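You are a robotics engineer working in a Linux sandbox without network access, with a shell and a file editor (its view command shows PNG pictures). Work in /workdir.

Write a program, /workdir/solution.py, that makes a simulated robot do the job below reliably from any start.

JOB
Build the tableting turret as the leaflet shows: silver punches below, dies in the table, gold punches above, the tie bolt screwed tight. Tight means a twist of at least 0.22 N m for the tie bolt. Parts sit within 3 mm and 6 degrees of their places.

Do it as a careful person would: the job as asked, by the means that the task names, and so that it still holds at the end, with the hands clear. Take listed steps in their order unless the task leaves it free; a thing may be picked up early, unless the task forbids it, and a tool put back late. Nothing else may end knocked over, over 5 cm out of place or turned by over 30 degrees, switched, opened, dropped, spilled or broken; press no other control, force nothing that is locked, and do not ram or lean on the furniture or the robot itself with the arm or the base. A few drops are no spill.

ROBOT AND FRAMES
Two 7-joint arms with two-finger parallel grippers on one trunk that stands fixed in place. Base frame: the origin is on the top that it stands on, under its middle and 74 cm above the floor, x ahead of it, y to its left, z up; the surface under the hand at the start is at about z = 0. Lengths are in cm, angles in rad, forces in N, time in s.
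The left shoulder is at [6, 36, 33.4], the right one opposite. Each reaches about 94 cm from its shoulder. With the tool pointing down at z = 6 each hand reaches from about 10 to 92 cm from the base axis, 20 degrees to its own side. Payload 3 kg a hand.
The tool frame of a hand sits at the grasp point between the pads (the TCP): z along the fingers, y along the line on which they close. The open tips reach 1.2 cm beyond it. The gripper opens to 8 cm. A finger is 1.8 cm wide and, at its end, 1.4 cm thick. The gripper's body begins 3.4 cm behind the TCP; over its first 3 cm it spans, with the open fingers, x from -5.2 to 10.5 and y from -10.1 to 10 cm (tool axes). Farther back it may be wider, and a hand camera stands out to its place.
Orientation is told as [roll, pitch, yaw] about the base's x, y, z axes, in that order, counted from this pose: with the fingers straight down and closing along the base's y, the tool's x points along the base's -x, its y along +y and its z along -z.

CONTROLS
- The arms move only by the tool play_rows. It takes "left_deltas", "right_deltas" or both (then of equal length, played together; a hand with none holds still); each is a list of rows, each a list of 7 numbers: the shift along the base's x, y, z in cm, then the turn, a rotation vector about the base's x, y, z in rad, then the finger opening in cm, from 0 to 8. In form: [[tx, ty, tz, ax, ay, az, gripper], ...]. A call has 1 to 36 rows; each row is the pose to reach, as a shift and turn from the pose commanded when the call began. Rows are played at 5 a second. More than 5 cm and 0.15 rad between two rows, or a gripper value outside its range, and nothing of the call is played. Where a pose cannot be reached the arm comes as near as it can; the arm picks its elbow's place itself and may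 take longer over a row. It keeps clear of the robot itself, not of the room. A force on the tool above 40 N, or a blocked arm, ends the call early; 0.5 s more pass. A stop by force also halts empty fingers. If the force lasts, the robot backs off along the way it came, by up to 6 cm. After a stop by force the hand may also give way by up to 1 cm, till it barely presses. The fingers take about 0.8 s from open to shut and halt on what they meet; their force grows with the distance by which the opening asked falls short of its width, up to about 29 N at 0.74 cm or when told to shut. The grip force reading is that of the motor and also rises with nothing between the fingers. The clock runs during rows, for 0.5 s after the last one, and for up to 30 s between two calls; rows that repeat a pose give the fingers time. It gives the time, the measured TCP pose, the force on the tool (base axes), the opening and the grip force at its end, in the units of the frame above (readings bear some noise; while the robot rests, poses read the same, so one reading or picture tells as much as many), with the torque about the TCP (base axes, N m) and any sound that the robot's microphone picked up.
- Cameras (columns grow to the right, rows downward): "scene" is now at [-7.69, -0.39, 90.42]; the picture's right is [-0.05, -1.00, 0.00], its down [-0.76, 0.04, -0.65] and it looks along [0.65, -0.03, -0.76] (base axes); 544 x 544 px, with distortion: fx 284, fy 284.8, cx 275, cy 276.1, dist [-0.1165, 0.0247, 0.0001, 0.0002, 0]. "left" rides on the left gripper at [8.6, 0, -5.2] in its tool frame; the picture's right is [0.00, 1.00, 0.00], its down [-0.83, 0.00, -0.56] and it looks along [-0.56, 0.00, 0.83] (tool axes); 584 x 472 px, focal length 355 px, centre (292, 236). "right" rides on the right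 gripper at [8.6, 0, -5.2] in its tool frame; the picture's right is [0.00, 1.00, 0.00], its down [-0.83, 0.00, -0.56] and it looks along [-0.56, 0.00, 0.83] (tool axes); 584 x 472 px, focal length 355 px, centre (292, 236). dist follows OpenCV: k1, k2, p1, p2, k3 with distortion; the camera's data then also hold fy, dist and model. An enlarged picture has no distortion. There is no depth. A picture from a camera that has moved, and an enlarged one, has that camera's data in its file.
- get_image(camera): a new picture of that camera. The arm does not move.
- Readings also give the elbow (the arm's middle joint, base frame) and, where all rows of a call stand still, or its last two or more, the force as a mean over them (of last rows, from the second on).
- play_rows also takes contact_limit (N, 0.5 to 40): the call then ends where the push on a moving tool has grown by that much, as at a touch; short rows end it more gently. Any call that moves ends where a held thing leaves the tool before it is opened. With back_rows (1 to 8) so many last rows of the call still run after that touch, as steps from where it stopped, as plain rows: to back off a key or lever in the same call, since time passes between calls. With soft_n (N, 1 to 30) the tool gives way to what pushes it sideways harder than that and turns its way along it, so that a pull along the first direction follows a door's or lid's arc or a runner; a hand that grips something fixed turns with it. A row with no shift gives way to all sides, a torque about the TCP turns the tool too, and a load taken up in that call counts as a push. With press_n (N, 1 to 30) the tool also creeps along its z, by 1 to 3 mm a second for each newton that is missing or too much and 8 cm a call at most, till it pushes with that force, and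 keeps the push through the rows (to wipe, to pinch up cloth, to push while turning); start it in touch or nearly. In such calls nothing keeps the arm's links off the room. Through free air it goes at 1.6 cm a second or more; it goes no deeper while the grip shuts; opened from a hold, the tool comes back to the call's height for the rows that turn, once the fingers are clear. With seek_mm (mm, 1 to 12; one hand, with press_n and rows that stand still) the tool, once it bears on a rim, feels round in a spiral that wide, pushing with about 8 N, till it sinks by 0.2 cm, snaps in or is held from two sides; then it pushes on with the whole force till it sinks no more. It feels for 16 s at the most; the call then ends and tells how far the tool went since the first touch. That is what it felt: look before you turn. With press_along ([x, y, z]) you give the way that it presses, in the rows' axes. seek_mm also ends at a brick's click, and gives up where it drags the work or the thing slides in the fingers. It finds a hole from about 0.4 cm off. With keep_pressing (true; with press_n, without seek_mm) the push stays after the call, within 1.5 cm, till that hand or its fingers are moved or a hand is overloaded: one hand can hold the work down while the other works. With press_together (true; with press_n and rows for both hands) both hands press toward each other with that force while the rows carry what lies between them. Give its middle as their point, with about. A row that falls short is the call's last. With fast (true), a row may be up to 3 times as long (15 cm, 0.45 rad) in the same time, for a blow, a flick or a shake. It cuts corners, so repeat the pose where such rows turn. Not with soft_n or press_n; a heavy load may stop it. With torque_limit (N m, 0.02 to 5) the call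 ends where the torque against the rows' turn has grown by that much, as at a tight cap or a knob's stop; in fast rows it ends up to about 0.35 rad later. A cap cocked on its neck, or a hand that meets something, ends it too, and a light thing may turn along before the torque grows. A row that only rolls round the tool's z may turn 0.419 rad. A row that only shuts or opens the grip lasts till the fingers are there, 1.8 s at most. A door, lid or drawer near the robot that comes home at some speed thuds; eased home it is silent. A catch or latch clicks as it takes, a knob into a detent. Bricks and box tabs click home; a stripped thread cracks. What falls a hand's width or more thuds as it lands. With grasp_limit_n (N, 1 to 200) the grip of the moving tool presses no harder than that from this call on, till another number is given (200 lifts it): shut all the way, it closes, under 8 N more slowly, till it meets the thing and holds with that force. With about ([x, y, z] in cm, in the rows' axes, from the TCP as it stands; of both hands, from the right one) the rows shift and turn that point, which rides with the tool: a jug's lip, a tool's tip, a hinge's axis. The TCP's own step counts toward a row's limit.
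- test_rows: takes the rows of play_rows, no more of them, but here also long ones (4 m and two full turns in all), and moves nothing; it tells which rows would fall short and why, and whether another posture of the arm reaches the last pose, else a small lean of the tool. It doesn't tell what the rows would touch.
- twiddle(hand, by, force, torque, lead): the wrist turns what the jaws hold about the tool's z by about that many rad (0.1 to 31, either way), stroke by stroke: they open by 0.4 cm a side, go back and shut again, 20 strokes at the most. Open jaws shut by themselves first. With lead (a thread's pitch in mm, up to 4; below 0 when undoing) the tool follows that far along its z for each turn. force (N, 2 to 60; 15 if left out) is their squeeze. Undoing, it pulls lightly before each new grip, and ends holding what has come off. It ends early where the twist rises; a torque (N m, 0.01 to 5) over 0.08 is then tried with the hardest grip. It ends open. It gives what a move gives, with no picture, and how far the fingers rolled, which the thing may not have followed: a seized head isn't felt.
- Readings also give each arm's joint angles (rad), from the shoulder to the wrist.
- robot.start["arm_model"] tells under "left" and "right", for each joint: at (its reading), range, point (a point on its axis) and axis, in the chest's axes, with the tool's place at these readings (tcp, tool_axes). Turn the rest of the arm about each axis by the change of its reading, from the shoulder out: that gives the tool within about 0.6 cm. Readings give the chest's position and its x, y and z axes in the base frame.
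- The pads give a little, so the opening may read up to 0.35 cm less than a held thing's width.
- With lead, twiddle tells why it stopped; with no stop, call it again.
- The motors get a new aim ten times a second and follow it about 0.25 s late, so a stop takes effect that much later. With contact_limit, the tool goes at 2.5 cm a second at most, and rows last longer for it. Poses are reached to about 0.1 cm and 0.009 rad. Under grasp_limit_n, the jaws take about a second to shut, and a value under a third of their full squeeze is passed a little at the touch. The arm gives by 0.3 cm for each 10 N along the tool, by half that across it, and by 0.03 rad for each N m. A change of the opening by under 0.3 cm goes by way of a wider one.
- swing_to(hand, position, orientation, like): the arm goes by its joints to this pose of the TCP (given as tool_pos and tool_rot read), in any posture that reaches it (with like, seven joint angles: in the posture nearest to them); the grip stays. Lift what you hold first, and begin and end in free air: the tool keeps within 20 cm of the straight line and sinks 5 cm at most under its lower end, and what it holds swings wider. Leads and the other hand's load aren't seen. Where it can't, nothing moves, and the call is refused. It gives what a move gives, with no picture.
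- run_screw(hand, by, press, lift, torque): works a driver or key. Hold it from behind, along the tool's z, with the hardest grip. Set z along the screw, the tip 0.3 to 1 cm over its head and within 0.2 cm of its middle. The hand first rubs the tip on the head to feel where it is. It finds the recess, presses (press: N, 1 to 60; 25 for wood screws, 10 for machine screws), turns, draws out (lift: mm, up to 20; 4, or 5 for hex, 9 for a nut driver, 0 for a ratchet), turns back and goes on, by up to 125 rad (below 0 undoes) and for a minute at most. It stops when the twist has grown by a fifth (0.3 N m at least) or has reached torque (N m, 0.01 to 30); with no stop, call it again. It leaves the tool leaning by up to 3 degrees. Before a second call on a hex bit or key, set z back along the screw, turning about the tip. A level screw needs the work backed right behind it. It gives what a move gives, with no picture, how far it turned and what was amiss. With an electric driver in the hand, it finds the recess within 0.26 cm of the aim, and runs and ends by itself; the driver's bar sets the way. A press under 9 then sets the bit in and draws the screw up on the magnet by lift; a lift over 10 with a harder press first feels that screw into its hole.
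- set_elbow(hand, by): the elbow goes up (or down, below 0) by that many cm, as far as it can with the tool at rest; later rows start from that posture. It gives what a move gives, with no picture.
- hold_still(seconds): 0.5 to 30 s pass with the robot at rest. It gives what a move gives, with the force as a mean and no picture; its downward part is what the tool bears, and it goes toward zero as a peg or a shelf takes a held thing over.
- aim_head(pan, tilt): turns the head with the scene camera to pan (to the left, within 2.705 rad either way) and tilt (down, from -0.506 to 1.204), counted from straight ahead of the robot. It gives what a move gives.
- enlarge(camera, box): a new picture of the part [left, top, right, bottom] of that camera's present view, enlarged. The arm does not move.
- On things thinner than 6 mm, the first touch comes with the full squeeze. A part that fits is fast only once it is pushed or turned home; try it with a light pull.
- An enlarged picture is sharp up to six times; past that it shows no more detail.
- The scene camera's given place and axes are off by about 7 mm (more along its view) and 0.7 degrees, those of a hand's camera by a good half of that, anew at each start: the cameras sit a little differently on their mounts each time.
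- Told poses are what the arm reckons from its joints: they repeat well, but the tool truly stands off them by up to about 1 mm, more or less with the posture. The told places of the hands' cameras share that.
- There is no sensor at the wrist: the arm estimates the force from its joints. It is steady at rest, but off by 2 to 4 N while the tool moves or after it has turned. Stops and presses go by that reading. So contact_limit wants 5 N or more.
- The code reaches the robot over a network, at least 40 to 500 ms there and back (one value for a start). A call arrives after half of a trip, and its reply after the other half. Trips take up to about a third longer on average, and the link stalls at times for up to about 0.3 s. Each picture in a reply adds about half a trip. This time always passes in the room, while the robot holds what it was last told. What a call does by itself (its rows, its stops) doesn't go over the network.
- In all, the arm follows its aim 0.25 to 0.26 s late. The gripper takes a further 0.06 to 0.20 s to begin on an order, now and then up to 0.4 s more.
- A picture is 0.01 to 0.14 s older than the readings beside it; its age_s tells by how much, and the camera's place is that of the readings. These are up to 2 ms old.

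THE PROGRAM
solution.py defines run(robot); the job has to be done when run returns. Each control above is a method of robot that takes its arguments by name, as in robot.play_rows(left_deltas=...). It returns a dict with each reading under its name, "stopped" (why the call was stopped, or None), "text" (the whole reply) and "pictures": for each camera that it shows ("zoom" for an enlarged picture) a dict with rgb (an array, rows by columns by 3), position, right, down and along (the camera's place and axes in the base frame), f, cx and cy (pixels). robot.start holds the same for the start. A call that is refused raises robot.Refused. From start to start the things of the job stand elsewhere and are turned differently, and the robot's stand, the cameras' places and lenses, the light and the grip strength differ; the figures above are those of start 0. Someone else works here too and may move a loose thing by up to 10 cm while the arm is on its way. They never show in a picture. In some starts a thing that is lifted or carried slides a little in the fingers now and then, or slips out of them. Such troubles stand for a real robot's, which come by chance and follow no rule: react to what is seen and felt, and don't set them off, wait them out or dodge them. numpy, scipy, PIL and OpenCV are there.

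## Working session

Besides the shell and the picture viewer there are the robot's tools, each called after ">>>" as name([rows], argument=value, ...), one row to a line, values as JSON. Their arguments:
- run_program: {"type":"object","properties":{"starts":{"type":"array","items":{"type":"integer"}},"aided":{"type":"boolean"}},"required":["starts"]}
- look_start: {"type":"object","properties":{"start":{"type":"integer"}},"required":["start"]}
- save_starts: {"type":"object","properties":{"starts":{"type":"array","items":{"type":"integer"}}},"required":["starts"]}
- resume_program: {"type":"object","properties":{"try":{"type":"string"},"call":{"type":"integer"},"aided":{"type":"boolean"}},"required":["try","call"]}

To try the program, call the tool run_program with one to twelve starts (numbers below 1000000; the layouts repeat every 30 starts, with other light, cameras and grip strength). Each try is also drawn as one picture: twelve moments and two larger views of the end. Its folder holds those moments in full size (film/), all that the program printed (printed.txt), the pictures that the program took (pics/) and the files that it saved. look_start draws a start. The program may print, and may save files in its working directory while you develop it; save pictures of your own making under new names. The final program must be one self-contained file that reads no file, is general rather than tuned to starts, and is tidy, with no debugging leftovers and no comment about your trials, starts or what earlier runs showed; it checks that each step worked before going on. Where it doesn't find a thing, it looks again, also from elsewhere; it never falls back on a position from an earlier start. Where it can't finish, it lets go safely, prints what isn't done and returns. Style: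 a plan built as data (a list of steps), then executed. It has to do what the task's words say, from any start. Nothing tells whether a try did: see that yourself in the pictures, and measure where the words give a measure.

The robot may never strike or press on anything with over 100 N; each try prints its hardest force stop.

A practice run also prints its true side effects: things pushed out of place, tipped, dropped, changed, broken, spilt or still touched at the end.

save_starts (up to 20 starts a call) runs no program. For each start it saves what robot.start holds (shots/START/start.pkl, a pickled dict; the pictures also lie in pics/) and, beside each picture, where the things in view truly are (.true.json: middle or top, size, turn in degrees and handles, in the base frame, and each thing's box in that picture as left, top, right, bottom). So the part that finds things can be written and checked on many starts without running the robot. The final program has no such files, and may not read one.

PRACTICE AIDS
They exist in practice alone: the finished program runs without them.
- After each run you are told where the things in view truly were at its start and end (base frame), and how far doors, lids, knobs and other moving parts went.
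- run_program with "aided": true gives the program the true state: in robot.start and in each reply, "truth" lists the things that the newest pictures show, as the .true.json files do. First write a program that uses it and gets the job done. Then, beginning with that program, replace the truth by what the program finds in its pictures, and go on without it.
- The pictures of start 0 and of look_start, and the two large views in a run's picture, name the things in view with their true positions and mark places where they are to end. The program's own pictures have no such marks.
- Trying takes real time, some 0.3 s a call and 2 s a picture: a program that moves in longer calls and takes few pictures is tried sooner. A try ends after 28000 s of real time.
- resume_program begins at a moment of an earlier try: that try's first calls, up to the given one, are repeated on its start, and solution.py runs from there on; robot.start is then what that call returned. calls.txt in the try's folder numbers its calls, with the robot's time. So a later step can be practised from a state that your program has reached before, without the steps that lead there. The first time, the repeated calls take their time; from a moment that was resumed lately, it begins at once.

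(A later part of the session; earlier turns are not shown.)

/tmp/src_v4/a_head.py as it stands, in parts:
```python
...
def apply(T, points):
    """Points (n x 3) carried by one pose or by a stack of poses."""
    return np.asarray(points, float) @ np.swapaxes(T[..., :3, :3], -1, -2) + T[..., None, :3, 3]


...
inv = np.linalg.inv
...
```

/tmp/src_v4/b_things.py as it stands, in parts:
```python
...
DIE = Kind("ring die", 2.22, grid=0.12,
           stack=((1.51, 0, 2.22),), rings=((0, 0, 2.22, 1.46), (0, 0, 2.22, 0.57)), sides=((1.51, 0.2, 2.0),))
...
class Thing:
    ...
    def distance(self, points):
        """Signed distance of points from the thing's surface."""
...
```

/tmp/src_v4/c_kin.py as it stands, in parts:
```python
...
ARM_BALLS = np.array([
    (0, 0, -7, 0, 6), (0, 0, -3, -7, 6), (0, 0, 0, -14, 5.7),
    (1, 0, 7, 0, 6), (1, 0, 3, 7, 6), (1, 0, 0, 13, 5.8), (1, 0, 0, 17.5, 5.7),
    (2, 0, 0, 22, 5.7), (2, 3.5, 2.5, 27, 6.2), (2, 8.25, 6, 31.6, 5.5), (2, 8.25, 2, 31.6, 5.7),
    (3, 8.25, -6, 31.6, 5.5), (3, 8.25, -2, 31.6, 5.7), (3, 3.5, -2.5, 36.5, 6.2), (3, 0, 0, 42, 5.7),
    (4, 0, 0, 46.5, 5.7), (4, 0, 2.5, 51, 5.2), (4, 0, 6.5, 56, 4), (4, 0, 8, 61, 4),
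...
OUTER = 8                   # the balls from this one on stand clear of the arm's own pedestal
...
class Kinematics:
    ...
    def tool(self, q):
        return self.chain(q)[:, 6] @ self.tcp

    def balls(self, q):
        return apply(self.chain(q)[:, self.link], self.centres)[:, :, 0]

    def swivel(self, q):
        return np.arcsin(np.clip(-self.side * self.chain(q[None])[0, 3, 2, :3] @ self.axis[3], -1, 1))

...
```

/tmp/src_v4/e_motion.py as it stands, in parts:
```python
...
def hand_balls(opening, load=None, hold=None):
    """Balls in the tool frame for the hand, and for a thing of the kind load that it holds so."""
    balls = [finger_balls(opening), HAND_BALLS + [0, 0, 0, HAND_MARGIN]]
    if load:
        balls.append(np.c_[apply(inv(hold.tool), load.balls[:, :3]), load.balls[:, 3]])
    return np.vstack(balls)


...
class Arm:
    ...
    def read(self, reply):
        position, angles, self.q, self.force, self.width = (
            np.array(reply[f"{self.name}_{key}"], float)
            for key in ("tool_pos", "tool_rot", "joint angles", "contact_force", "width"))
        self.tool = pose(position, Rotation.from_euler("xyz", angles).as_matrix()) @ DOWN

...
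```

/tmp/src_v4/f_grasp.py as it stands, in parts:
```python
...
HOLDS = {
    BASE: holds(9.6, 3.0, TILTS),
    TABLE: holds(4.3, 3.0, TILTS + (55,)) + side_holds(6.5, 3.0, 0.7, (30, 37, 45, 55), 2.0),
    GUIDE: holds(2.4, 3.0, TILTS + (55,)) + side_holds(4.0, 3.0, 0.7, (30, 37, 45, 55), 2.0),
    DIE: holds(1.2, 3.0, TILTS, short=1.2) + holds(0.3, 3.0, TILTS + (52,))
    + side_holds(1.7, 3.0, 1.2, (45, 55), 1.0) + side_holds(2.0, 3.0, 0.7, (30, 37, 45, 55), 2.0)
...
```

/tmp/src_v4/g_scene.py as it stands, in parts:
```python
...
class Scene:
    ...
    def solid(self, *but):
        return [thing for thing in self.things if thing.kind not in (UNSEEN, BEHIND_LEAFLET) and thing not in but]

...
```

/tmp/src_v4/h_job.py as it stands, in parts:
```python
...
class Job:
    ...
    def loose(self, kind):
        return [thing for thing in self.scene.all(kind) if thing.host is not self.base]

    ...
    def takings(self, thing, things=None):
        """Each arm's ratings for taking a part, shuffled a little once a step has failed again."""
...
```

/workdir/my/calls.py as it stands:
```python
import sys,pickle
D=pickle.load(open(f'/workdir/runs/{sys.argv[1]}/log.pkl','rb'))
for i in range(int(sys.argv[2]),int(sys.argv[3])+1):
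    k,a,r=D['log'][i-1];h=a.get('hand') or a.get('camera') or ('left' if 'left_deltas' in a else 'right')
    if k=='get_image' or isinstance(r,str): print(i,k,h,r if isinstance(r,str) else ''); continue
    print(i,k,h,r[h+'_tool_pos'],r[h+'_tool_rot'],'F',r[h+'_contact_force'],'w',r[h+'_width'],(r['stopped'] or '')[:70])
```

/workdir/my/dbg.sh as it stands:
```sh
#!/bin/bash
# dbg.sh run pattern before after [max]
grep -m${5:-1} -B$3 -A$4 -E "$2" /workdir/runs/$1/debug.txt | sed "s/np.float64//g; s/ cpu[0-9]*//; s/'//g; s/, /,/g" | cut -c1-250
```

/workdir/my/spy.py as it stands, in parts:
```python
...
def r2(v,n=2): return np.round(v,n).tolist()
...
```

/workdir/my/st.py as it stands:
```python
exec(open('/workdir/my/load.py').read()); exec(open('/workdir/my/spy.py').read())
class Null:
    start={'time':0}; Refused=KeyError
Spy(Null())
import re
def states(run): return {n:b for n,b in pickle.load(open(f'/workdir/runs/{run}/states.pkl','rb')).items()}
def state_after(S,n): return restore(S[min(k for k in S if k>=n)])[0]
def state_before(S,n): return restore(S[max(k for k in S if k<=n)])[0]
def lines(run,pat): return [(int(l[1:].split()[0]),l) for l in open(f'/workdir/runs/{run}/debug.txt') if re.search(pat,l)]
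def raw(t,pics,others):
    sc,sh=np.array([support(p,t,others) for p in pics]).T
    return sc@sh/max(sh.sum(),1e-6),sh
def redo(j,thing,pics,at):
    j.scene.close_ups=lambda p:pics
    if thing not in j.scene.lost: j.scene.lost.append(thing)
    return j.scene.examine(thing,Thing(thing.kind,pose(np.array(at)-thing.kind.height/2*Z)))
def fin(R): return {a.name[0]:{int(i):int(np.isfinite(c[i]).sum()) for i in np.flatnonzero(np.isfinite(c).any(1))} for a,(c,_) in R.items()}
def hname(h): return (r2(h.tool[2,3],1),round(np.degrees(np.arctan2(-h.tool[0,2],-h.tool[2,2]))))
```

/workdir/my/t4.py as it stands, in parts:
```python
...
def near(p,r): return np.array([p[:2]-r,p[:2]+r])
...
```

```bash
cd /workdir; export OMP_NUM_THREADS=1 OPENBLAS_NUM_THREADS=1; python my/calls.py 029_start34 108 114; python - <<'E'
import pickle
D=pickle.load(open('/workdir/runs/029_start34/log.pkl','rb'))
for i in (110,112,113):
    k,a,r=D['log'][i-1]; print(i,k,{x:(v if 'deltas' not in x else v[-1]) for x,v in a.items()}); print(r['text'])
E
```

```text
108 swing_to right [75.26, -2.06, 20.18] [-0.237, 0.065, 1.028] F [-1.5, 3.4, -1.4] w 2.49 
109 swing_to right [82.78, -5.46, 24.38] [-0.008, 0.546, 2.766] F [-3.3, 4.4, -1.3] w 2.49 
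110 swing_to right [85.01, -6.53, 12.17] [-0.002, 0.644, -2.911] F [-3.2, 4.3, -1.8] w 2.49 
111 get_image right 
112 play_rows right [86.74, -5.99, 9.71] [-0.002, 0.642, -2.911] F [-3.2, 4.8, -0.8] w 4.38 
113 play_rows right [88.52, -5.64, 7.63] [-0.018, 0.633, -2.917] F [1.1, 0.2, 1.6] w 4.38 stopped in row 3 (right hand): the force on the tool changed by as muc
114 play_rows right [85.52, -6.38, 11.44] [0.001, 0.646, -2.906] F [0.8, 0.1, -0.8] w 4.38 
110 swing_to {'hand': 'right', 'position': [84.98160546897026, -6.554955158963775, 12.094185625511837], 'orientation': [-1.0359792704306198e-06, 0.6457672530843319, -2.9085944277559466], 'like': [-0.21583750554365058, 1.2674862785272716, 0.9061314595078789, 1.1961667415051143, -1.5281635408251646, 0.6027376803020094, -2.2695183017195157]}
time: 257.4
left_tool_pos: [40.07, 51.86, 44.93]
left_tool_rot: [0.003, 0.0, -0.001]
left_contact_force: [-2.1, 2.9, 0.5]
left_moment: [-0.39, -0.48, -0.51]
left_width: 2.46
left_grip_force: 0.1
left_joint angles: [-0.447, -0.583, 0.01, 2.332, 0.002, 1.391, -0.44]
left_elbow: [-3.4, 31.39, 64.3]
right_tool_pos: [85.01, -6.53, 12.17]
right_tool_rot: [-0.002, 0.644, -2.911]
right_contact_force: [-3.2, 4.3, -1.8]
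right_moment: [-0.34, -0.41, -0.47]
right_width: 2.49
right_grip_force: 0.1
right_joint angles: [-0.187, 1.237, 0.848, 1.192, -1.464, 0.574, -2.276]
right_elbow: [38.21, -35.8, 38.59]
chest position: [0.02, 0.0, 33.4]
chest axes: [[1.0, -0.0001, 0.0], [0.0001, 1.0, 0.0], [0.0, 0.0, 1.0]]
head pan, tilt: [-0.171, 0.794]
112 play_rows {'right_deltas': [1.7882163639122695, 0.5301165554025893, -2.3996488380606884, 3.752926858755382e-07, -4.933085047337527e-06, 0.0011142754005870799, 4.4]}
time: 259.5
left_tool_pos: [40.04, 51.89, 44.93]
left_tool_rot: [0.003, 0.0, -0.001]
left_contact_force: [-1.9, 3.3, 0.7]
left_moment: [-0.35, -0.45, -0.61]
left_width: 2.46
left_grip_force: 0.1
left_joint angles: [-0.449, -0.583, 0.01, 2.332, 0.002, 1.391, -0.442]
left_elbow: [-3.4, 31.39, 64.3]
right_tool_pos: [86.74, -5.99, 9.71]
right_tool_rot: [-0.002, 0.642, -2.911]
right_contact_force: [-3.2, 4.8, -0.8]
right_moment: [-0.53, -0.29, -0.41]
right_width: 4.38
right_grip_force: 0.2
right_joint angles: [-0.119, 1.342, 0.841, 1.033, -1.435, 0.574, -2.356]
right_elbow: [38.51, -33.7, 35.2]
right joints allow a turn about the tool's z of: [4.538, -1.222]
chest position: [0.02, 0.0, 33.4]
chest axes: [[1.0, 0.0, 0.0], [0.0, 1.0, 0.0], [0.0, 0.0, 1.0]]
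head pan, tilt: [-0.171, 0.794]
113 play_rows {'right_deltas': [2.341592092169435, 0.5584375392423393, -3.1945412798482593, -2.6171237630804294e-18, -2.028029555028865e-17, 8.435501397397955e-18, 4.4], 'contact_limit': 10}
time: 261.9
left_tool_pos: [40.04, 51.89, 44.93]
left_tool_rot: [0.003, 0.0, -0.001]
left_contact_force: [-1.3, 3.5, 0.7]
left_moment: [-0.52, -0.44, -0.46]
left_width: 2.46
left_grip_force: 0.0
left_joint angles: [-0.447, -0.583, 0.01, 2.332, 0.002, 1.391, -0.442]
left_elbow: [-3.4, 31.39, 64.3]
right_tool_pos: [88.52, -5.64, 7.63]
right_tool_rot: [-0.018, 0.633, -2.917]
right_contact_force: [1.1, 0.2, 1.6]
right_moment: [0.33, 0.15, 0.05]
right_width: 4.38
right_grip_force: 0.1
right_joint angles: [-0.037, 1.47, 0.866, 0.819, -1.361, 0.59, -2.496]
right_elbow: [38.2, -30.89, 31.3]
right joints allow a turn about the tool's z of: [4.538, -1.047]
chest position: [0.02, 0.0, 33.4]
chest axes: [[1.0, 0.0, 0.0001], [0.0, 1.0, 0.0], [-0.0001, 0.0, 1.0]]
head pan, tilt: [-0.171, 0.794]
stopped in row 3 (right hand): the force on the tool changed by as much as was asked; the commanded pose now lies on the row's line, as far along as the tool got
```

```bash
cd /workdir; export OMP_NUM_THREADS=1 OPENBLAS_NUM_THREADS=1; python my/calls.py 029_start54 178 187; grep -E "take|put|site|drag|ring die \[" runs/029_start54/debug.txt | head -12 | cut -c1-250; python - <<'E'
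import pickle,numpy as np
D=pickle.load(open('/workdir/runs/029_start54/log.pkl','rb'))
for i in range(180,190):
    k,a,r=D['log'][i-1]; print(i,k,{x:np.round(v,2).tolist() if not isinstance(v,str) else v for x,v in a.items()}, r if isinstance(r,str) else r['left_joint angles'])
E
```

```text
178 play_rows right [25.93, 8.18, 23.78] [-0.003, -0.262, -2.152] F [-1.4, 0.4, -2.5] w 4.41 
179 get_image right 
180 swing_to right [47.54, -20.6, 35.6] [0.124, -0.033, 2.068] F [-0.3, 1.9, -0.9] w 4.41 
181 swing_to right [39.92, -52.01, 45.0] [0.002, -0.002, 0.002] F [2.7, -1.6, -2.2] w 4.41 
182 swing_to left [30.41, 59.99, 24.79] [0.211, 0.64, 0.409] F [3.5, 3.2, 1.6] w 4.41 
183 swing_to left [18.23, 57.42, 11.73] [0.281, 1.032, 0.543] F [2.5, 3.7, 1.4] w 4.41 
184 swing_to left [15.05, 50.08, 6.15] [-0.009, 1.011, 0.316] F [1.3, 3.7, 1.1] w 4.41 
185 swing_to left it found no way there; nothing moved
186 swing_to left it found no way there; nothing moved
187 swing_to left it found no way there; nothing moved
[42 101s cpu51] ring die [([39.3, 35.8, 1.1], 0, 0.95), ([7.2, 7.5, 1.1], 0, 0.94), ([18.1, 48.5, 1.1], 0, 0.89), ([35.6, 46.2, 1.1], 0, 0.87), ([27.9, -18.0, 1.1], 0, 0.56), ([18.6, 19.4, 1.1], 0, 0.48)]
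[42 101s cpu123] site [0.0, 0.0, 0.0] 0.0 [] 0
[42 101s cpu138] take lower punch [44.8, 12.4, 7.5] left cost 0.76 w 1.1 tilt 0
[48 142s cpu138]    put [28.6, 2.5, 1.2] cost 0.49
[56 156s cpu144] take lower punch [43.4, 17.7, 7.5] left cost 0.84 w 1.1 tilt 0
[62 172s cpu144]    put [24.4, -0.9, 1.2] cost 0.49
[71 187s cpu148] take lower punch [41.9, 23.0, 7.5] left cost 1.23 w 1.1 tilt 15
[77 200s cpu148]    put [25.0, 6.7, 1.2] cost 0.56
[85 214s cpu151] take lower punch [40.5, 28.3, 7.5] left cost 1.41 w 1.1 tilt 15
[91 227s cpu152]    put [21.0, 3.1, 1.2] cost 0.64
[105 255s cpu160] take die table [22.2, 20.3, 3.8] right cost 1.65 w 3.0 tilt 15
[113 275s cpu161]    put [24.8, 2.8, 12.4] cost 0.37
180 swing_to {'hand': 'right', 'position': [47.56, -20.58, 35.62], 'orientation': [0.13, -0.03, 2.07], 'like': [0.32, -0.25, 0.03, 2.26, 0.02, 1.26, -1.73]} [-0.45, -0.583, 0.007, 2.33, 0.005, 1.391, -0.443]
181 swing_to {'hand': 'right', 'position': [40.0, -52.0, 45.0], 'orientation': [-0.0, 0.0, -0.0], 'like': [-0.44, -0.58, -0.0, 2.33, 0.0, 1.39, -0.44]} [-0.45, -0.583, 0.007, 2.33, 0.005, 1.391, -0.443]
182 swing_to {'hand': 'left', 'position': [30.39, 59.95, 24.8], 'orientation': [0.21, 0.64, 0.4], 'like': [-0.98, -0.16, 0.38, 2.46, -0.28, 1.42, -0.16]} [-0.93, -0.155, 0.33, 2.457, -0.288, 1.424, -0.152]
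183 swing_to {'hand': 'left', 'position': [18.28, 57.48, 11.79], 'orientation': [0.28, 1.03, 0.55], 'like': [-1.5, 0.26, 0.75, 2.59, -0.57, 1.44, 0.12]} [-1.428, 0.248, 0.675, 2.597, -0.557, 1.431, 0.108]
184 swing_to {'hand': 'left', 'position': [15.07, 50.11, 6.14], 'orientation': [-0.0, 1.01, 0.32], 'like': [-1.99, 0.68, 1.08, 2.73, -0.85, 1.46, 0.4]} [-2.009, 0.696, 1.089, 2.726, -0.86, 1.477, 0.408]
185 swing_to {'hand': 'left', 'position': [21.09, 50.29, 8.75], 'orientation': [-0.0, 0.52, 0.52], 'like': [-2.56, 1.11, 1.49, 2.86, -1.15, 1.49, 0.69]} it found no way there; nothing moved
186 swing_to {'hand': 'left', 'position': [21.09, 50.29, 8.75], 'orientation': [-0.0, 0.52, 0.52], 'like': [-2.56, 1.11, 1.49, 2.86, -1.15, 1.49, 0.69]} it found no way there; nothing moved
187 swing_to {'hand': 'left', 'position': [20.53, 51.01, 8.75], 'orientation': [-0.0, 0.52, 0.79], 'like': [-2.66, 1.11, 1.47, 2.86, -1.11, 1.44, 0.82]} it found no way there; nothing moved
188 swing_to {'hand': 'left', 'position': [21.09, 50.29, 8.75], 'orientation': [-0.0, 0.52, 0.52], 'like': [-2.56, 1.11, 1.49, 2.86, -1.15, 1.49, 0.69]} it found no way there; nothing moved
189 swing_to {'hand': 'left', 'position': [21.09, 50.29, 8.75], 'orientation': [-0.0, 0.52, 0.52], 'like': [-2.56, 1.11, 1.49, 2.86, -1.15, 1.49, 0.69]} it found no way there; nothing moved
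```

```bash
cd /workdir; export OMP_NUM_THREADS=1 OPENBLAS_NUM_THREADS=1; for n in 129 146 163 180 197; do python my/calls.py 029_start34 $n $((n+1)); done; ls runs/029_start34/film; my/dbg.sh 029_start41 "did not get to" 4 0
```

```text
129 play_rows right [86.72, -6.13, 9.68] [-0.006, 0.646, -2.909] F [-0.7, -0.8, -0.9] w 4.38 
130 play_rows right [88.31, -5.72, 7.77] [-0.019, 0.637, -2.918] F [2.1, -0.1, 0.8] w 4.38 stopped in row 2 (right hand): the force on the tool changed by as muc
146 play_rows right [86.72, -6.03, 9.7] [0.002, 0.646, -2.908] F [0.0, -0.3, -0.3] w 4.38 
147 play_rows right [88.2, -5.65, 7.82] [-0.014, 0.635, -2.916] F [0.5, -0.6, 2.4] w 4.38 stopped in row 3 (right hand): the force on the tool changed by as muc
163 play_rows right [86.73, -6.04, 9.61] [-0.002, 0.642, -2.911] F [1.1, 0.9, 0.5] w 4.38 
164 play_rows right [88.53, -5.69, 7.67] [-0.016, 0.637, -2.917] F [-0.2, 0.2, 3.5] w 4.38 stopped in row 2 (right hand): the force on the tool changed by as muc
180 play_rows right [86.74, -6.11, 9.74] [-0.002, 0.646, -2.909] F [-1.2, 0.1, 0.4] w 4.38 
181 play_rows right [88.65, -5.63, 7.59] [-0.018, 0.632, -2.919] F [1.6, -0.4, -1.0] w 4.38 stopped in row 2 (right hand): the force on the tool changed by as muc
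197 play_rows right [88.52, -5.67, 7.7] [-0.012, 0.635, -2.911] F [0.7, 2.0, 3.8] w 4.38 stopped in row 2 (right hand): the force on the tool changed by as muc
198 play_rows right [85.52, -6.46, 11.43] [-0.002, 0.649, -2.906] F [-0.1, 1.5, -1.6] w 4.38 
00_0s.png
01_19s.png
02_52s.png
03_72s.png
04_126s.png
05_154s.png
06_199s.png
07_238s.png
08_283s.png
09_341s.png
10_402s.png
11_468s.png
[103 274s]    drag [-4.5,-7.5]
[108 282s]    seen 0.97 moved [0.02,0.07,-0.0] (off,[0.04,0.12,-0.03],tilt,0,yaw,(-0.1))
[108 282s] take ring die [88.3,-6.3,1.1] right cost 6.97 w 3.0 tilt 37
[113 299s]    seen 1.0 moved [-0.04,0.04,-0.0] (off,[-0.04,0.17,0.01],tilt,0)
[115 301s] TROUBLE the right hand did not get to the ring die 
```

View /workdir/runs/029_start34/film.png

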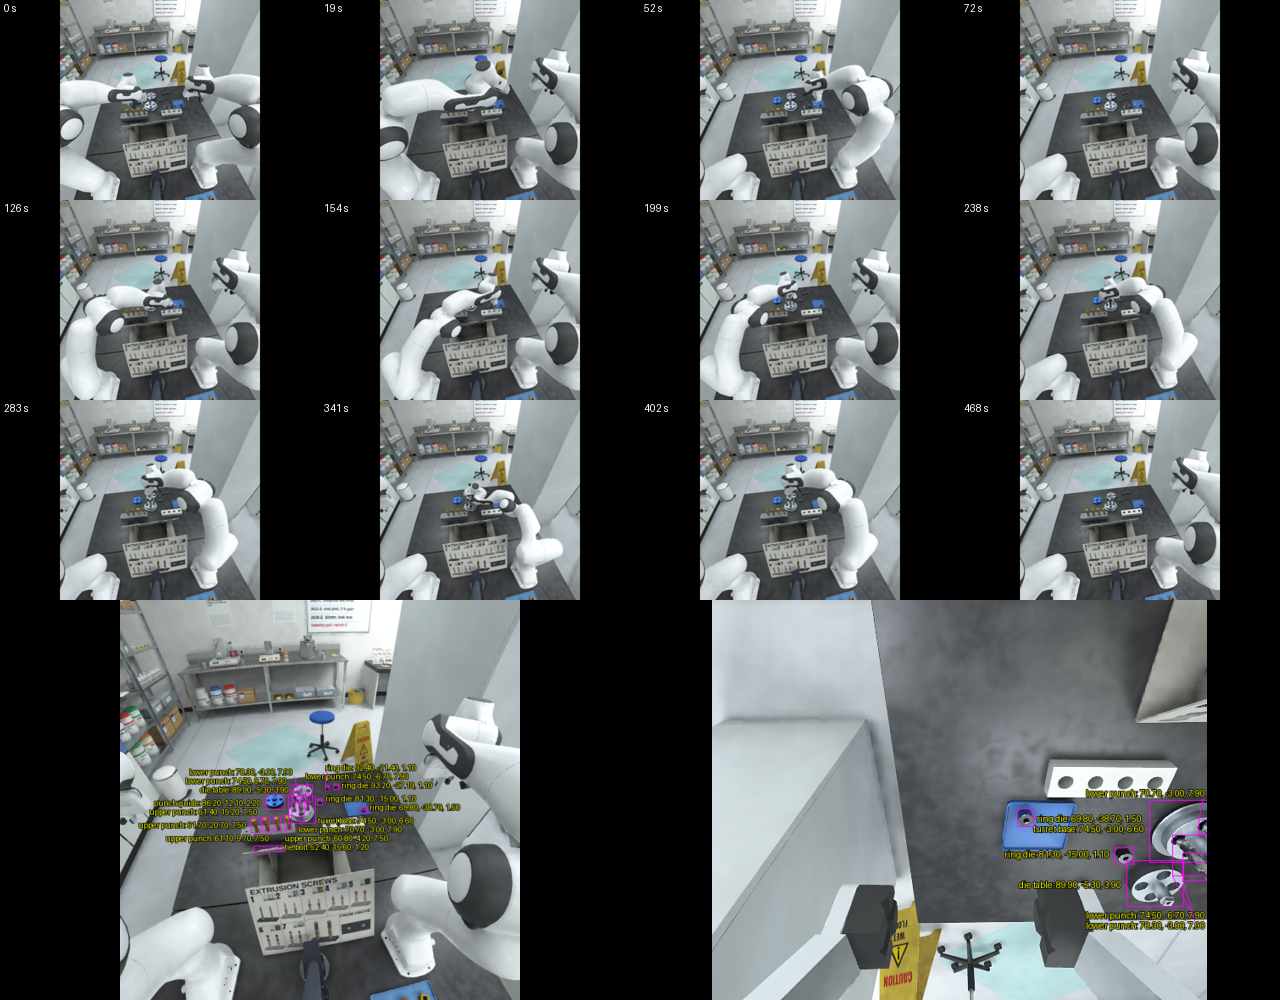

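```bash
cd /workdir; export OMP_NUM_THREADS=1 OPENBLAS_NUM_THREADS=1; cat > my/near.py <<'E'
# near.py run call : nearest hand / arm balls to things at that call's reading
exec(open('/workdir/my/st.py').read())
run=sys.argv[1]; D=pickle.load(open(f'/workdir/runs/{run}/log.pkl','rb')); S=states(run)
for n in map(int,sys.argv[2:]):
    j=state_after(S,n); k,a,r=D['log'][n-1]; h=a.get('hand') or ('left' if 'left_deltas' in a else 'right')
    arm=[x for x in j.arms if x.name==h][0]; arm.read(r)
    b=hand_balls(float(arm.width)); c=apply(arm.tool,b[:,:3]); ac=arm.kinematics.balls(arm.q[None])[0]
    print(n,h,r2(arm.tool[:3,3]),'q',arm.q,'swivel',r2(arm.kinematics.swivel(arm.q)))
    for t in j.scene.solid():
        d=t.distance(c)-b[:,3]; e=t.distance(ac)-ARM_BALLS[:,4]; e[:OUTER]=9
        if min(d.min(),e.min())<1.5: print('  ',t.kind.name,r2(t.middle,1),'hand',r2(d.min()),r2(b[d.argmin()]),'arm',r2(e.min()),ARM_BALLS[e.argmin()], 'top in tool', r2(apply(inv(arm.tool)@t.pose,[t.kind.height*Z])[0]))
E
python my/near.py 029_start34 113 130 147 164; python my/calls.py 029_start41 113 116; python my/near.py 029_start41 115
```

```text
113 right [88.52, -5.64, 7.63] q [-0.037  1.47   0.866  0.819 -1.361  0.59  -2.496] swivel 0.86
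   lower punch [78.2, -3.1, 7.9] hand 0.97 [0.0, 0.0, -13.0, 5.0] arm 5.44 [ 5.  -8.8  0.  71.   4.8] top in tool [-3.56, -4.98, -11.1]
   die table [89.8, -5.3, 3.8] hand 0.74 [0.55, -2.54, 0.85, 0.35] arm 9.0 [ 0.  0. -7.  0.  6.] top in tool [1.13, -0.03, 0.75]
130 right [88.31, -5.72, 7.77] q [-0.052  1.452  0.859  0.852 -1.37   0.581 -2.475] swivel 0.85
   lower punch [78.2, -3.1, 7.9] hand 0.76 [0.0, -4.05, -9.4, 2.55] arm 5.73 [ 5.  -8.8  0.  71.   4.8] top in tool [-3.42, -4.99, -10.86]
   die table [89.8, -5.4, 3.8] hand 0.81 [0.55, 2.54, 0.85, 0.35] arm 9.0 [ 0.  0. -7.  0.  6.] top in tool [1.17, -0.0, 0.95]
147 right [88.2, -5.65, 7.82] q [-0.052  1.449  0.859  0.859 -1.377  0.586 -2.466] swivel 0.85
   lower punch [78.2, -3.1, 7.9] hand 0.67 [0.0, -4.05, -9.4, 2.55] arm 5.62 [ 5.  -8.8  0.  71.   4.8] top in tool [-3.39, -4.88, -10.78]
   die table [89.8, -5.3, 3.8] hand 0.81 [0.55, 2.54, 0.85, 0.35] arm 9.0 [ 0.  0. -7.  0.  6.] top in tool [1.23, 0.05, 1.06]
164 right [88.53, -5.69, 7.67] q [-0.04   1.468  0.866  0.824 -1.368  0.588 -2.491] swivel 0.86
   lower punch [78.2, -3.1, 7.9] hand 0.95 [0.0, -4.05, -9.4, 2.55] arm 5.47 [ 5.  -8.8  0.  71.   4.8] top in tool [-3.54, -5.02, -11.08]
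   die table [89.8, -5.3, 3.9] hand 0.71 [0.55, -2.54, 0.85, 0.35] arm 9.0 [ 0.  0. -7.  0.  6.] top in tool [1.09, -0.07, 0.77]
113 get_image right 
114 play_rows right [85.21, -7.17, 5.32] [-0.01, 0.634, -2.885] F [2.6, 1.0, 1.8] w 4.4 
115 play_rows right [85.2, -7.03, 5.27] [-0.012, 0.632, -2.889] F [0.4, 0.9, 2.0] w 4.4 stopped in row 1 (right hand): the force on the tool changed by as muc
116 play_rows right [82.3, -7.87, 9.21] [0.005, 0.646, -2.877] F [0.9, -0.7, 1.6] w 4.4 
115 right [85.2, -7.03, 5.27] q [-0.07   1.306  0.632  1.093 -1.293  0.412 -2.351] swivel 0.61
   turret base [73.2, -4.0, 6.6] hand 0.59 [0.0, -6.4, -13.0, 2.7] arm 4.64 [ 5.  -8.8  0.  71.   4.8] top in tool [-4.08, -6.09, -12.67]
```

```bash
cd /workdir; ls -d runs/*start24 runs/*start54 runs/*start4 runs/*start34 runs/*start11 runs/*start41 2>/dev/null; for r in runs/*start24 runs/*start54; do echo $r; grep -E "take ring die" $r/debug.txt | head -5 | cut -c1-140; tail -1 $r/printed.txt | cut -c1-200; done; grep -l "refused" runs/*/printed.txt
```

```text
runs/008_start11
runs/008_start24
runs/008_start4
runs/017_start24
runs/018_start11
runs/018_start4
runs/023_start24
runs/023_start4
runs/029_start34
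runs/029_start41
runs/029_start54
runs/008_start24
runs/017_start24
RESULT median [-0.08, 0.06, -0.03] bad [('lower punch', ('off', [0.08, 0.42, -0.03], 'tilt', 0)), ('upper punch', ('off', [-0.89, -4.93, -0.03], 'tilt', 0)), ('ring die', ('off', [-17.49, 2.23, 0.1], 
runs/023_start24
[119 247s cpu160] take ring die [39.1, 35.8, 1.1] right cost 1.99 w 3.0 tilt 15
[133 271s cpu163] take ring die [35.4, 46.3, 1.1] left cost 2.38 w 3.0 tilt 30
EXIT lost ring die
runs/029_start54
[126 301s cpu169] take ring die [39.3, 35.8, 1.1] right cost 1.73 w 3.0 tilt 15
[141 333s cpu172] take ring die [35.6, 46.2, 1.1] left cost 2.37 w 3.0 tilt 30
[157 369s cpu176] take ring die [7.2, 7.5, 1.1] right cost 3.09 w 3.0 tilt 15
[179 436s cpu201] take ring die [18.1, 48.5, 1.1] left cost 6.57 w 3.0 tilt 30
[185 448s cpu207] take ring die [18.1, 48.5, 1.1] left cost 5.75 w 3.0 tilt 30
Not done: fit ring die 4 of 4; check the dies; fit the punch guide; fit the tie bolt; screw the tie bolt tight; fit upper punch 1 of 4; fit upper punch 2 of 4; fit upper punch 3 of 4; fit upper punch 
runs/020_start14/printed.txt
runs/021_start14/printed.txt
runs/023_start3/printed.txt
runs/029_start54/printed.txtgrep: runs/008_start24/debug.txt: No such file or directory
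grep: runs/017_start24/debug.txt: No such file or directory
```

```bash
cd /workdir; export OMP_NUM_THREADS=1 OPENBLAS_NUM_THREADS=1; python - <<'E'
exec(open('/workdir/my/st.py').read())
S=states('029_start54'); j=state_after(S,179)
die=j.loose(DIE)[0]
R=j.takings(die); print(fin(R))
for a,(c,q) in R.items():
    for i,s in np.argwhere(np.isfinite(c)):
        print(a.name,hname(HOLDS[DIE][i]),s*15,r2(c[i,s]),r2(q[i,s,0]),r2(q[i,s,1]),r2(a.kinematics.swivel(q[i,s,1])))
for t in j.things: print(t.kind.name,r2(t.middle,1))
print(j.arms[0].kinematics.low,j.arms[0].kinematics.high)
E
```

```text
{'l': {2: 2, 3: 9, 5: 2, 8: 2, 9: 9, 11: 2, 12: 9, 13: 9, 14: 9, 15: 4, 16: 8, 17: 9, 18: 9}, 'r': {}}
left (2.7, 30) 30 3.74 [-2.56, 1.11, 1.49, 2.86, -1.15, 1.49, 0.69] [-2.59, 1.25, 1.22, 2.9, -1.46, 1.55, 0.75] 1.1
left (2.7, 30) 45 3.96 [-2.66, 1.11, 1.47, 2.86, -1.11, 1.44, 0.82] [-2.69, 1.28, 1.2, 2.89, -1.43, 1.51, 0.89] 1.1
left (2.7, 45) 0 2.13 [-0.43, 0.1, 0.0, 2.82, -0.36, 0.99, -0.11] [-0.55, 0.25, 0.0, 2.89, -0.55, 0.78, 0.0] 0.0
left (2.7, 45) 15 1.92 [-0.55, 0.13, 0.0, 2.77, -0.24, 1.02, -0.08] [-0.63, 0.26, 0.0, 2.87, -0.36, 0.8, -0.01] 0.0
left (2.7, 45) 30 1.81 [-0.67, 0.14, 0.0, 2.74, -0.12, 1.04, -0.04] [-0.71, 0.27, 0.0, 2.85, -0.18, 0.81, -0.01] -0.0
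left (2.7, 45) 45 1.76 [-0.8, 0.15, 0.0, 2.73, -0.01, 1.05, -0.0] [-0.8, 0.27, 0.0, 2.84, -0.01, 0.82, -0.0] -0.0
left (2.7, 45) 60 1.8 [-0.92, 0.14, 0.0, 2.74, 0.1, 1.04, 0.04] [-0.89, 0.27, 0.0, 2.85, 0.16, 0.81, 0.01] 0.0
left (2.7, 45) 75 1.9 [-1.04, 0.13, 0.0, 2.77, 0.22, 1.03, 0.07] [-0.97, 0.26, 0.0, 2.86, 0.33, 0.8, 0.01] 0.0
left (2.7, 45) 90 2.09 [-1.17, 0.1, 0.0, 2.81, 0.34, 1.0, 0.11] [-1.05, 0.25, 0.0, 2.89, 0.52, 0.79, 0.0] -0.0
left (2.7, 45) 105 2.48 [0.13, 0.36, -1.29, 2.83, 0.8, 1.17, -0.14] [-0.06, 0.45, -0.9, 2.87, 1.08, 1.07, -0.26] -0.35
left (2.7, 45) 345 2.57 [-1.7, 0.31, 1.28, 2.84, -0.78, 1.14, 0.1] [-1.46, 0.41, 0.84, 2.88, -1.06, 1.03, 0.23] 0.3
left (2.7, -30) 210 3.58 [-2.56, 1.11, 1.49, 2.86, -1.15, 1.49, -2.45] [-2.59, 1.25, 1.22, 2.9, -1.46, 1.55, -2.39] 1.1
left (2.7, -30) 225 3.7 [-2.66, 1.11, 1.47, 2.86, -1.11, 1.44, -2.32] [-2.69, 1.28, 1.2, 2.89, -1.43, 1.51, -2.25] 1.1
left (1.8, 30) 30 3.37 [-2.51, 0.86, 1.48, 2.87, -1.05, 1.27, 0.61] [-2.43, 0.96, 1.16, 2.89, -1.36, 1.24, 0.71] 0.85
left (1.8, 30) 45 3.42 [-2.61, 0.86, 1.46, 2.87, -1.0, 1.22, 0.72] [-2.52, 0.97, 1.15, 2.89, -1.31, 1.19, 0.85] 0.85
left (1.8, 45) 0 2.29 [-0.43, 0.13, 0.0, 2.81, -0.37, 0.97, -0.1] [-0.56, 0.29, 0.0, 2.88, -0.57, 0.76, 0.02] 0.0
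left (1.8, 45) 15 2.11 [-0.55, 0.16, 0.0, 2.77, -0.24, 0.99, -0.07] [-0.63, 0.3, 0.0, 2.85, -0.37, 0.77, 0.01] 0.0
left (1.8, 45) 30 2.0 [-0.67, 0.18, 0.0, 2.74, -0.12, 1.01, -0.04] [-0.71, 0.31, 0.0, 2.84, -0.19, 0.78, 0.0] -0.0
left (1.8, 45) 45 1.96 [-0.8, 0.18, 0.0, 2.73, -0.01, 1.02, -0.0] [-0.8, 0.31, 0.0, 2.83, -0.01, 0.79, -0.0] -0.0
left (1.8, 45) 60 1.99 [-0.92, 0.18, 0.0, 2.73, 0.11, 1.02, 0.03] [-0.88, 0.31, 0.0, 2.84, 0.16, 0.79, -0.0] 0.0
left (1.8, 45) 75 2.09 [-1.04, 0.16, 0.0, 2.76, 0.22, 1.0, 0.07] [-0.97, 0.3, 0.0, 2.85, 0.35, 0.78, -0.01] 0.0
left (1.8, 45) 90 2.26 [-1.16, 0.14, 0.0, 2.8, 0.35, 0.97, 0.1] [-1.04, 0.29, 0.0, 2.87, 0.54, 0.76, -0.02] -0.0
left (1.8, 45) 105 2.62 [0.04, 0.38, -1.19, 2.82, 0.83, 1.15, -0.16] [-0.12, 0.48, -0.83, 2.86, 1.11, 1.06, -0.29] -0.35
left (1.8, 45) 345 2.64 [-1.59, 0.33, 1.17, 2.83, -0.81, 1.12, 0.12] [-1.39, 0.44, 0.77, 2.87, -1.09, 1.01, 0.26] 0.3
left (1.8, -30) 210 3.36 [-2.51, 0.86, 1.48, 2.87, -1.05, 1.27, -2.53] [-2.43, 0.96, 1.16, 2.89, -1.36, 1.24, -2.43] 0.85
left (1.8, -30) 225 3.38 [-2.61, 0.86, 1.46, 2.87, -1.0, 1.22, -2.42] [-2.52, 0.97, 1.15, 2.89, -1.31, 1.19, -2.3] 0.85
left (1.7, 52) 0 2.1 [-0.39, 0.25, 0.0, 2.71, -0.35, 1.08, -0.08] [-0.5, 0.36, 0.0, 2.8, -0.51, 0.89, 0.02] 0.0
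left (1.7, 52) 15 1.97 [-0.53, 0.27, 0.0, 2.66, -0.23, 1.11, -0.06] [-0.6, 0.37, 0.0, 2.77, -0.34, 0.9, 0.0] -0.0
left (1.7, 52) 30 1.9 [-0.66, 0.29, 0.0, 2.63, -0.12, 1.13, -0.03] [-0.7, 0.38, 0.0, 2.75, -0.17, 0.92, -0.0] -0.0
left (1.7, 52) 45 1.86 [-0.79, 0.29, 0.0, 2.62, -0.01, 1.14, -0.0] [-0.8, 0.38, 0.0, 2.74, -0.01, 0.92, -0.0] -0.0
left (1.7, 52) 60 1.89 [-0.93, 0.29, 0.0, 2.63, 0.1, 1.13, 0.03] [-0.9, 0.38, 0.0, 2.75, 0.15, 0.92, 0.0] 0.0
left (1.7, 52) 75 1.96 [-1.06, 0.28, 0.0, 2.66, 0.21, 1.11, 0.06] [-1.0, 0.37, 0.0, 2.77, 0.31, 0.91, -0.0] 0.0
left (1.7, 52) 90 2.08 [-1.2, 0.25, 0.0, 2.7, 0.33, 1.08, 0.08] [-1.09, 0.36, 0.0, 2.8, 0.49, 0.89, -0.01] -0.0
left (1.7, 52) 105 2.27 [-1.32, 0.22, 0.0, 2.76, 0.46, 1.04, 0.09] [-1.18, 0.35, 0.0, 2.84, 0.68, 0.87, -0.04] -0.0
left (1.7, 52) 345 2.3 [-0.27, 0.22, 0.0, 2.77, -0.48, 1.04, -0.09] [-0.42, 0.35, 0.0, 2.84, -0.71, 0.87, 0.04] 0.0
left (1.7, 45) 0 2.62 [-0.43, 0.14, 0.0, 2.8, -0.36, 0.97, -0.1] [-0.55, 0.3, 0.0, 2.87, -0.57, 0.76, 0.02] 0.0
left (1.7, 45) 15 2.44 [-0.55, 0.17, 0.0, 2.76, -0.24, 1.0, -0.07] [-0.63, 0.31, 0.0, 2.84, -0.37, 0.78, 0.01] 0.0
left (1.7, 45) 30 2.34 [-0.67, 0.18, 0.0, 2.73, -0.12, 1.01, -0.04] [-0.71, 0.31, 0.0, 2.83, -0.19, 0.79, -0.0] -0.0
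left (1.7, 45) 45 2.3 [-0.8, 0.19, 0.0, 2.72, -0.01, 1.02, -0.0] [-0.8, 0.31, 0.0, 2.82, -0.01, 0.79, -0.0] -0.0
left (1.7, 45) 60 2.33 [-0.92, 0.18, 0.0, 2.72, 0.1, 1.02, 0.03] [-0.89, 0.31, 0.0, 2.83, 0.16, 0.79, 0.0] 0.0
left (1.7, 45) 75 2.42 [-1.05, 0.17, 0.0, 2.75, 0.22, 1.0, 0.07] [-0.97, 0.31, 0.0, 2.84, 0.34, 0.78, -0.0] 0.0
left (1.7, 45) 90 2.59 [-1.17, 0.15, 0.0, 2.79, 0.34, 0.97, 0.1] [-1.05, 0.3, 0.0, 2.87, 0.54, 0.76, -0.02] -0.0
left (1.7, 45) 105 2.96 [0.02, 0.38, -1.18, 2.81, 0.82, 1.15, -0.16] [-0.14, 0.49, -0.82, 2.85, 1.1, 1.06, -0.29] -0.35
left (1.7, 45) 345 2.97 [-1.57, 0.33, 1.15, 2.83, -0.8, 1.12, 0.12] [-1.38, 0.44, 0.76, 2.86, -1.08, 1.01, 0.26] 0.3
left (1.7, 55) 0 2.32 [-0.38, 0.3, 0.0, 2.66, -0.34, 1.13, -0.07] [-0.48, 0.4, 0.0, 2.76, -0.49, 0.94, 0.01] 0.0
left (1.7, 55) 15 2.21 [-0.51, 0.33, 0.0, 2.61, -0.23, 1.16, -0.06] [-0.58, 0.41, 0.0, 2.73, -0.32, 0.96, -0.0] -0.0
left (1.7, 55) 30 2.15 [-0.65, 0.34, 0.0, 2.58, -0.12, 1.18, -0.03] [-0.69, 0.42, 0.0, 2.71, -0.16, 0.98, -0.0] -0.0
left (1.7, 55) 45 2.12 [-0.79, 0.35, 0.0, 2.56, -0.01, 1.19, -0.0] [-0.8, 0.42, 0.0, 2.7, -0.01, 0.99, -0.0] -0.0
left (1.7, 55) 60 2.15 [-0.93, 0.34, 0.0, 2.57, 0.1, 1.18, 0.03] [-0.91, 0.42, 0.0, 2.7, 0.14, 0.98, 0.0] 0.0
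left (1.7, 55) 75 2.2 [-1.07, 0.33, 0.0, 2.6, 0.21, 1.16, 0.05] [-1.01, 0.41, 0.0, 2.72, 0.3, 0.97, 0.0] 0.0
left (1.7, 55) 90 2.3 [-1.21, 0.31, 0.0, 2.65, 0.32, 1.13, 0.07] [-1.11, 0.4, 0.0, 2.76, 0.46, 0.95, -0.01] -0.0
left (1.7, 55) 105 2.46 [-1.35, 0.28, 0.0, 2.71, 0.45, 1.09, 0.08] [-1.21, 0.39, 0.0, 2.8, 0.64, 0.92, -0.03] -0.0
left (1.7, 55) 345 2.49 [-0.24, 0.27, 0.0, 2.73, -0.46, 1.09, -0.08] [-0.39, 0.39, 0.0, 2.81, -0.67, 0.92, 0.04] 0.0
left (2.0, 30) 15 5.02 [-2.41, 0.85, 1.5, 2.88, -1.09, 1.31, 0.49] [-2.34, 0.94, 1.19, 2.89, -1.39, 1.29, 0.59] 0.85
left (2.0, 30) 30 4.77 [-2.49, 0.86, 1.48, 2.86, -1.03, 1.27, 0.61] [-2.41, 0.95, 1.18, 2.88, -1.33, 1.24, 0.71] 0.85
left (2.0, 30) 45 4.5 [0.99, 0.7, -1.48, 2.87, 0.87, 1.09, -0.65] [0.82, 0.8, -1.12, 2.89, 1.18, 1.01, -0.8] -0.7
left (2.0, 30) 60 4.49 [0.88, 0.7, -1.5, 2.87, 0.92, 1.14, -0.55] [0.73, 0.79, -1.14, 2.89, 1.23, 1.07, -0.68] -0.7
left (2.0, 37) 0 4.24 [-2.1, 0.61, 1.43, 2.84, -0.96, 1.23, 0.31] [-1.98, 0.69, 1.1, 2.87, -1.24, 1.16, 0.42] 0.6
left (2.0, 37) 15 3.94 [-2.06, 0.31, 1.37, 2.83, -0.61, 1.01, 0.19] [-1.7, 0.41, 0.85, 2.88, -0.88, 0.84, 0.33] 0.3
left (2.0, 37) 30 3.86 [-2.13, 0.31, 1.32, 2.81, -0.5, 0.99, 0.24] [-1.78, 0.41, 0.84, 2.87, -0.74, 0.81, 0.38] 0.3
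left (2.0, 37) 45 3.65 [-0.8, 0.06, 0.0, 2.83, -0.01, 0.9, -0.0] [-0.8, 0.23, 0.0, 2.91, -0.01, 0.64, -0.0] 0.0
left (2.0, 37) 60 3.87 [0.56, 0.36, -1.33, 2.81, 0.54, 1.01, -0.3] [0.26, 0.45, -0.9, 2.86, 0.79, 0.84, -0.43] -0.35
left (2.0, 37) 75 3.93 [0.49, 0.36, -1.37, 2.82, 0.64, 1.03, -0.23] [0.18, 0.45, -0.91, 2.87, 0.91, 0.88, -0.38] -0.35
left (2.0, 37) 90 4.08 [0.44, 0.35, -1.43, 2.86, 0.75, 1.04, -0.17] [0.11, 0.44, -0.92, 2.89, 1.04, 0.91, -0.33] -0.35
left (2.0, 37) 345 5.58 [-2.11, 1.12, 1.44, 2.85, -1.29, 1.69, 0.4] [-2.23, 1.28, 1.2, 2.89, -1.62, 1.79, 0.38] 1.1
left (2.0, 45) 0 3.44 [-0.42, 0.14, 0.0, 2.79, -0.35, 0.98, -0.1] [-0.54, 0.29, 0.0, 2.86, -0.54, 0.78, 0.01] 0.0
left (2.0, 45) 15 3.27 [-0.54, 0.16, 0.0, 2.74, -0.23, 1.01, -0.08] [-0.62, 0.3, 0.0, 2.84, -0.35, 0.79, -0.0] 0.0
left (2.0, 45) 30 3.17 [-0.67, 0.18, 0.0, 2.71, -0.12, 1.03, -0.04] [-0.71, 0.3, 0.0, 2.82, -0.18, 0.8, -0.01] -0.0
left (2.0, 45) 45 3.13 [-0.8, 0.19, 0.0, 2.7, -0.01, 1.04, -0.0] [-0.8, 0.31, 0.0, 2.81, -0.01, 0.81, -0.0] -0.0
left (2.0, 45) 60 3.16 [-0.92, 0.18, 0.0, 2.71, 0.1, 1.03, 0.04] [-0.89, 0.31, 0.0, 2.82, 0.15, 0.81, 0.0] 0.0
left (2.0, 45) 75 3.25 [-1.05, 0.17, 0.0, 2.74, 0.21, 1.02, 0.07] [-0.98, 0.3, 0.0, 2.83, 0.33, 0.79, 0.0] 0.0
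left (2.0, 45) 90 3.41 [-1.17, 0.14, 0.0, 2.78, 0.33, 0.99, 0.1] [-1.06, 0.29, 0.0, 2.86, 0.51, 0.78, -0.01] -0.0
left (2.0, 45) 105 3.67 [-1.29, 0.11, 0.0, 2.84, 0.46, 0.95, 0.12] [-1.14, 0.28, 0.0, 2.89, 0.72, 0.76, -0.03] -0.0
left (2.0, 45) 345 3.81 [-1.57, 0.33, 1.16, 2.82, -0.78, 1.13, 0.12] [-1.38, 0.43, 0.78, 2.86, -1.06, 1.02, 0.25] 0.3
left (2.0, 55) 0 3.09 [-0.37, 0.3, 0.0, 2.65, -0.33, 1.14, -0.08] [-0.47, 0.39, 0.0, 2.75, -0.47, 0.96, 0.0] 0.0
left (2.0, 55) 15 2.99 [-0.51, 0.33, 0.0, 2.59, -0.22, 1.18, -0.06] [-0.57, 0.4, 0.0, 2.72, -0.31, 0.98, -0.01] -0.0
left (2.0, 55) 30 2.93 [-0.65, 0.34, 0.0, 2.56, -0.11, 1.2, -0.03] [-0.68, 0.41, 0.0, 2.7, -0.16, 1.0, -0.01] -0.0
left (2.0, 55) 45 2.9 [-0.79, 0.35, 0.0, 2.55, -0.01, 1.21, -0.0] [-0.8, 0.41, 0.0, 2.69, -0.01, 1.0, -0.0] -0.0
left (2.0, 55) 60 2.93 [-0.94, 0.34, 0.0, 2.56, 0.1, 1.2, 0.03] [-0.91, 0.41, 0.0, 2.69, 0.13, 1.0, 0.01] 0.0
left (2.0, 55) 75 2.98 [-1.08, 0.33, 0.0, 2.59, 0.2, 1.18, 0.06] [-1.02, 0.4, 0.0, 2.71, 0.29, 0.98, 0.01] 0.0
left (2.0, 55) 90 3.08 [-1.22, 0.3, 0.0, 2.64, 0.32, 1.15, 0.07] [-1.13, 0.39, 0.0, 2.75, 0.45, 0.96, 0.0] -0.0
left (2.0, 55) 105 3.23 [-1.36, 0.27, 0.0, 2.7, 0.43, 1.11, 0.08] [-1.22, 0.38, 0.0, 2.79, 0.62, 0.93, -0.02] -0.0
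left (2.0, 55) 345 3.26 [-0.23, 0.27, 0.0, 2.72, -0.45, 1.1, -0.08] [-0.37, 0.38, 0.0, 2.8, -0.65, 0.93, 0.03] 0.0
head pole [0.0, 0.0, 2.5]
arm pedestal [6.0, 36.0, 19.5]
arm pedestal [6.0, -36.0, 19.5]
lower punch block [42.7, 20.3, 1.5]
lower punch [28.6, 2.7, 7.9]
lower punch [24.6, -0.8, 7.9]
lower punch [25.0, 6.7, 7.9]
lower punch [21.0, 3.2, 7.9]
upper punch block [39.1, -14.0, 2.7]
upper punch [39.1, -3.0, 7.5]
upper punch [39.1, -8.5, 7.5]
upper punch [39.1, -14.0, 7.5]
upper punch [39.1, -19.5, 7.5]
leaflet [51.4, 3.0, 0.0]
what the leaflet hides [51.3, 2.9, 0.0]
turret base [24.8, 3.0, 6.6]
die table [24.8, 3.0, 16.3]
punch guide [23.9, -17.7, 2.2]
tray [25.5, 35.6, 0.5]
ring die [28.6, 2.7, 14.3]
ring die [25.0, 6.7, 14.3]
ring die [18.1, 48.5, 1.1]
ring die [24.6, -0.8, 14.3]
tie bolt [46.7, -26.8, 1.2]
[-2.81234 -1.67788 -2.81234  0.56    -2.81234 -0.52596 -3.59774] [2.81234 1.67788 2.81234 2.94    2.81234 3.07414 2.02694]
```

```bash
cd /workdir; export OMP_NUM_THREADS=1 OPENBLAS_NUM_THREADS=1; grep -h -m1 "refused" runs/02[013]_start{14,3}/printed.txt 2>/dev/null| cut -c1-200; my/dbg.sh 029_start30 "STEP fit the tie bolt" 0 22
```

```text
    raise Trouble(f"the {self.name} arm refused: {refusal}") from None
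(4, -7, 10) [ True] ('pole', -4.5, 'axis', 14.0, 'other', 6.9) the right arm refused: it found no way there; nothing moved
fit ring die 2 of 4: the left arm refused: it found no way there; nothing moved
[217 415s] STEP fit the tie bolt 
[217 415s] take tie bolt [55.2,-4.3,1.3] left cost 2.41 w 0.8 tilt 75
[221 423s]    seen 0.8 moved [0.0,-0.03,-0.0] (off,[-0.05,-0.23,0.1],tilt,83)
[224 428s]    shut 0.66 err [-0.02,-0.0,0.05] F [-0.3,1.2,0.7]
[225 430s]    put [72.0,-2.6,13.0] cost 0.7
[230 442s]    held (off,[-0.03,-0.23,0.21],tilt,10) grip 0.57 0.5 0.03 w 0.66
[230 442s]    host 0.0 0.0 moved [0.0,0.0,0.0] (off,[-0.1,-0.15,0.04],tilt,0,yaw,(1.3))
[232 447s]    lowered; left 7.87 err [0.01,-0.12] F [0.9,0.3,0.4]
[233 460s]     # play_rows [the left tool went since the first touch: [0.29,1.47,-8.0]]
[233 460s]    lowered; left -0.13 err [0.0,0.0] F [0.4,1.4,1.9]
[236 464s]    rest tie bolt 0.35 moved [-0.0,-0.0,1.0] (off,[-0.6,-4.05,-0.35],tilt,25)
[241 473s]    examined [72.0,-2.6,19.8] [([72.0,-2.6,22.5],0,0.33)]
[253 498s]    examined [71.6,-28.4,1.0] [([72.6,-29.0,1.2],83,0.55),([72.9,-28.9,0.9],84,0.5),([72.8,-28.8,0.8],83,0.49)]
[260 517s]    examined [80.6,-32.8,1.2] [([80.6,-33.1,1.2],83,0.47),([73.9,-28.9,1.5],83,0.44)]
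[288 591s]    examined [58.4,-34.0,6.9] [([56.7,-26.8,6.9],0,0.29)]
[297 617s] TROUBLE the tie bolt could not be found 
[302 627s]    examined [72.0,-2.6,19.8] [([72.0,-2.6,22.5],0,0.36)]
[314 653s]    examined [71.6,-28.5,1.0] [([71.8,-28.4,1.0],83,0.37)]
[327 680s]    examined [52.8,-14.5,6.9] [([48.2,-19.8,1.2],83,0.44),([51.0,-15.6,6.8],18,0.29),([51.0,-15.6,6.8],18,0.29)]
[340 716s]    examined [72.4,-42.3,1.2] [([72.9,-42.1,1.2],83,0.45),([72.7,-42.1,0.7],85,0.41)]
[352 745s]    examined [59.9,-34.2,6.9] [([67.2,-35.0,1.6],83,0.5),([58.0,-26.9,7.5],19,0.36),([58.0,-26.9,7.5],19,0.36)]
[361 770s] TROUBLE the tie bolt could not be found 
[366 779s]    examined [72.0,-2.6,19.8] [([72.0,-2.6,22.5],0,0.35)]
```

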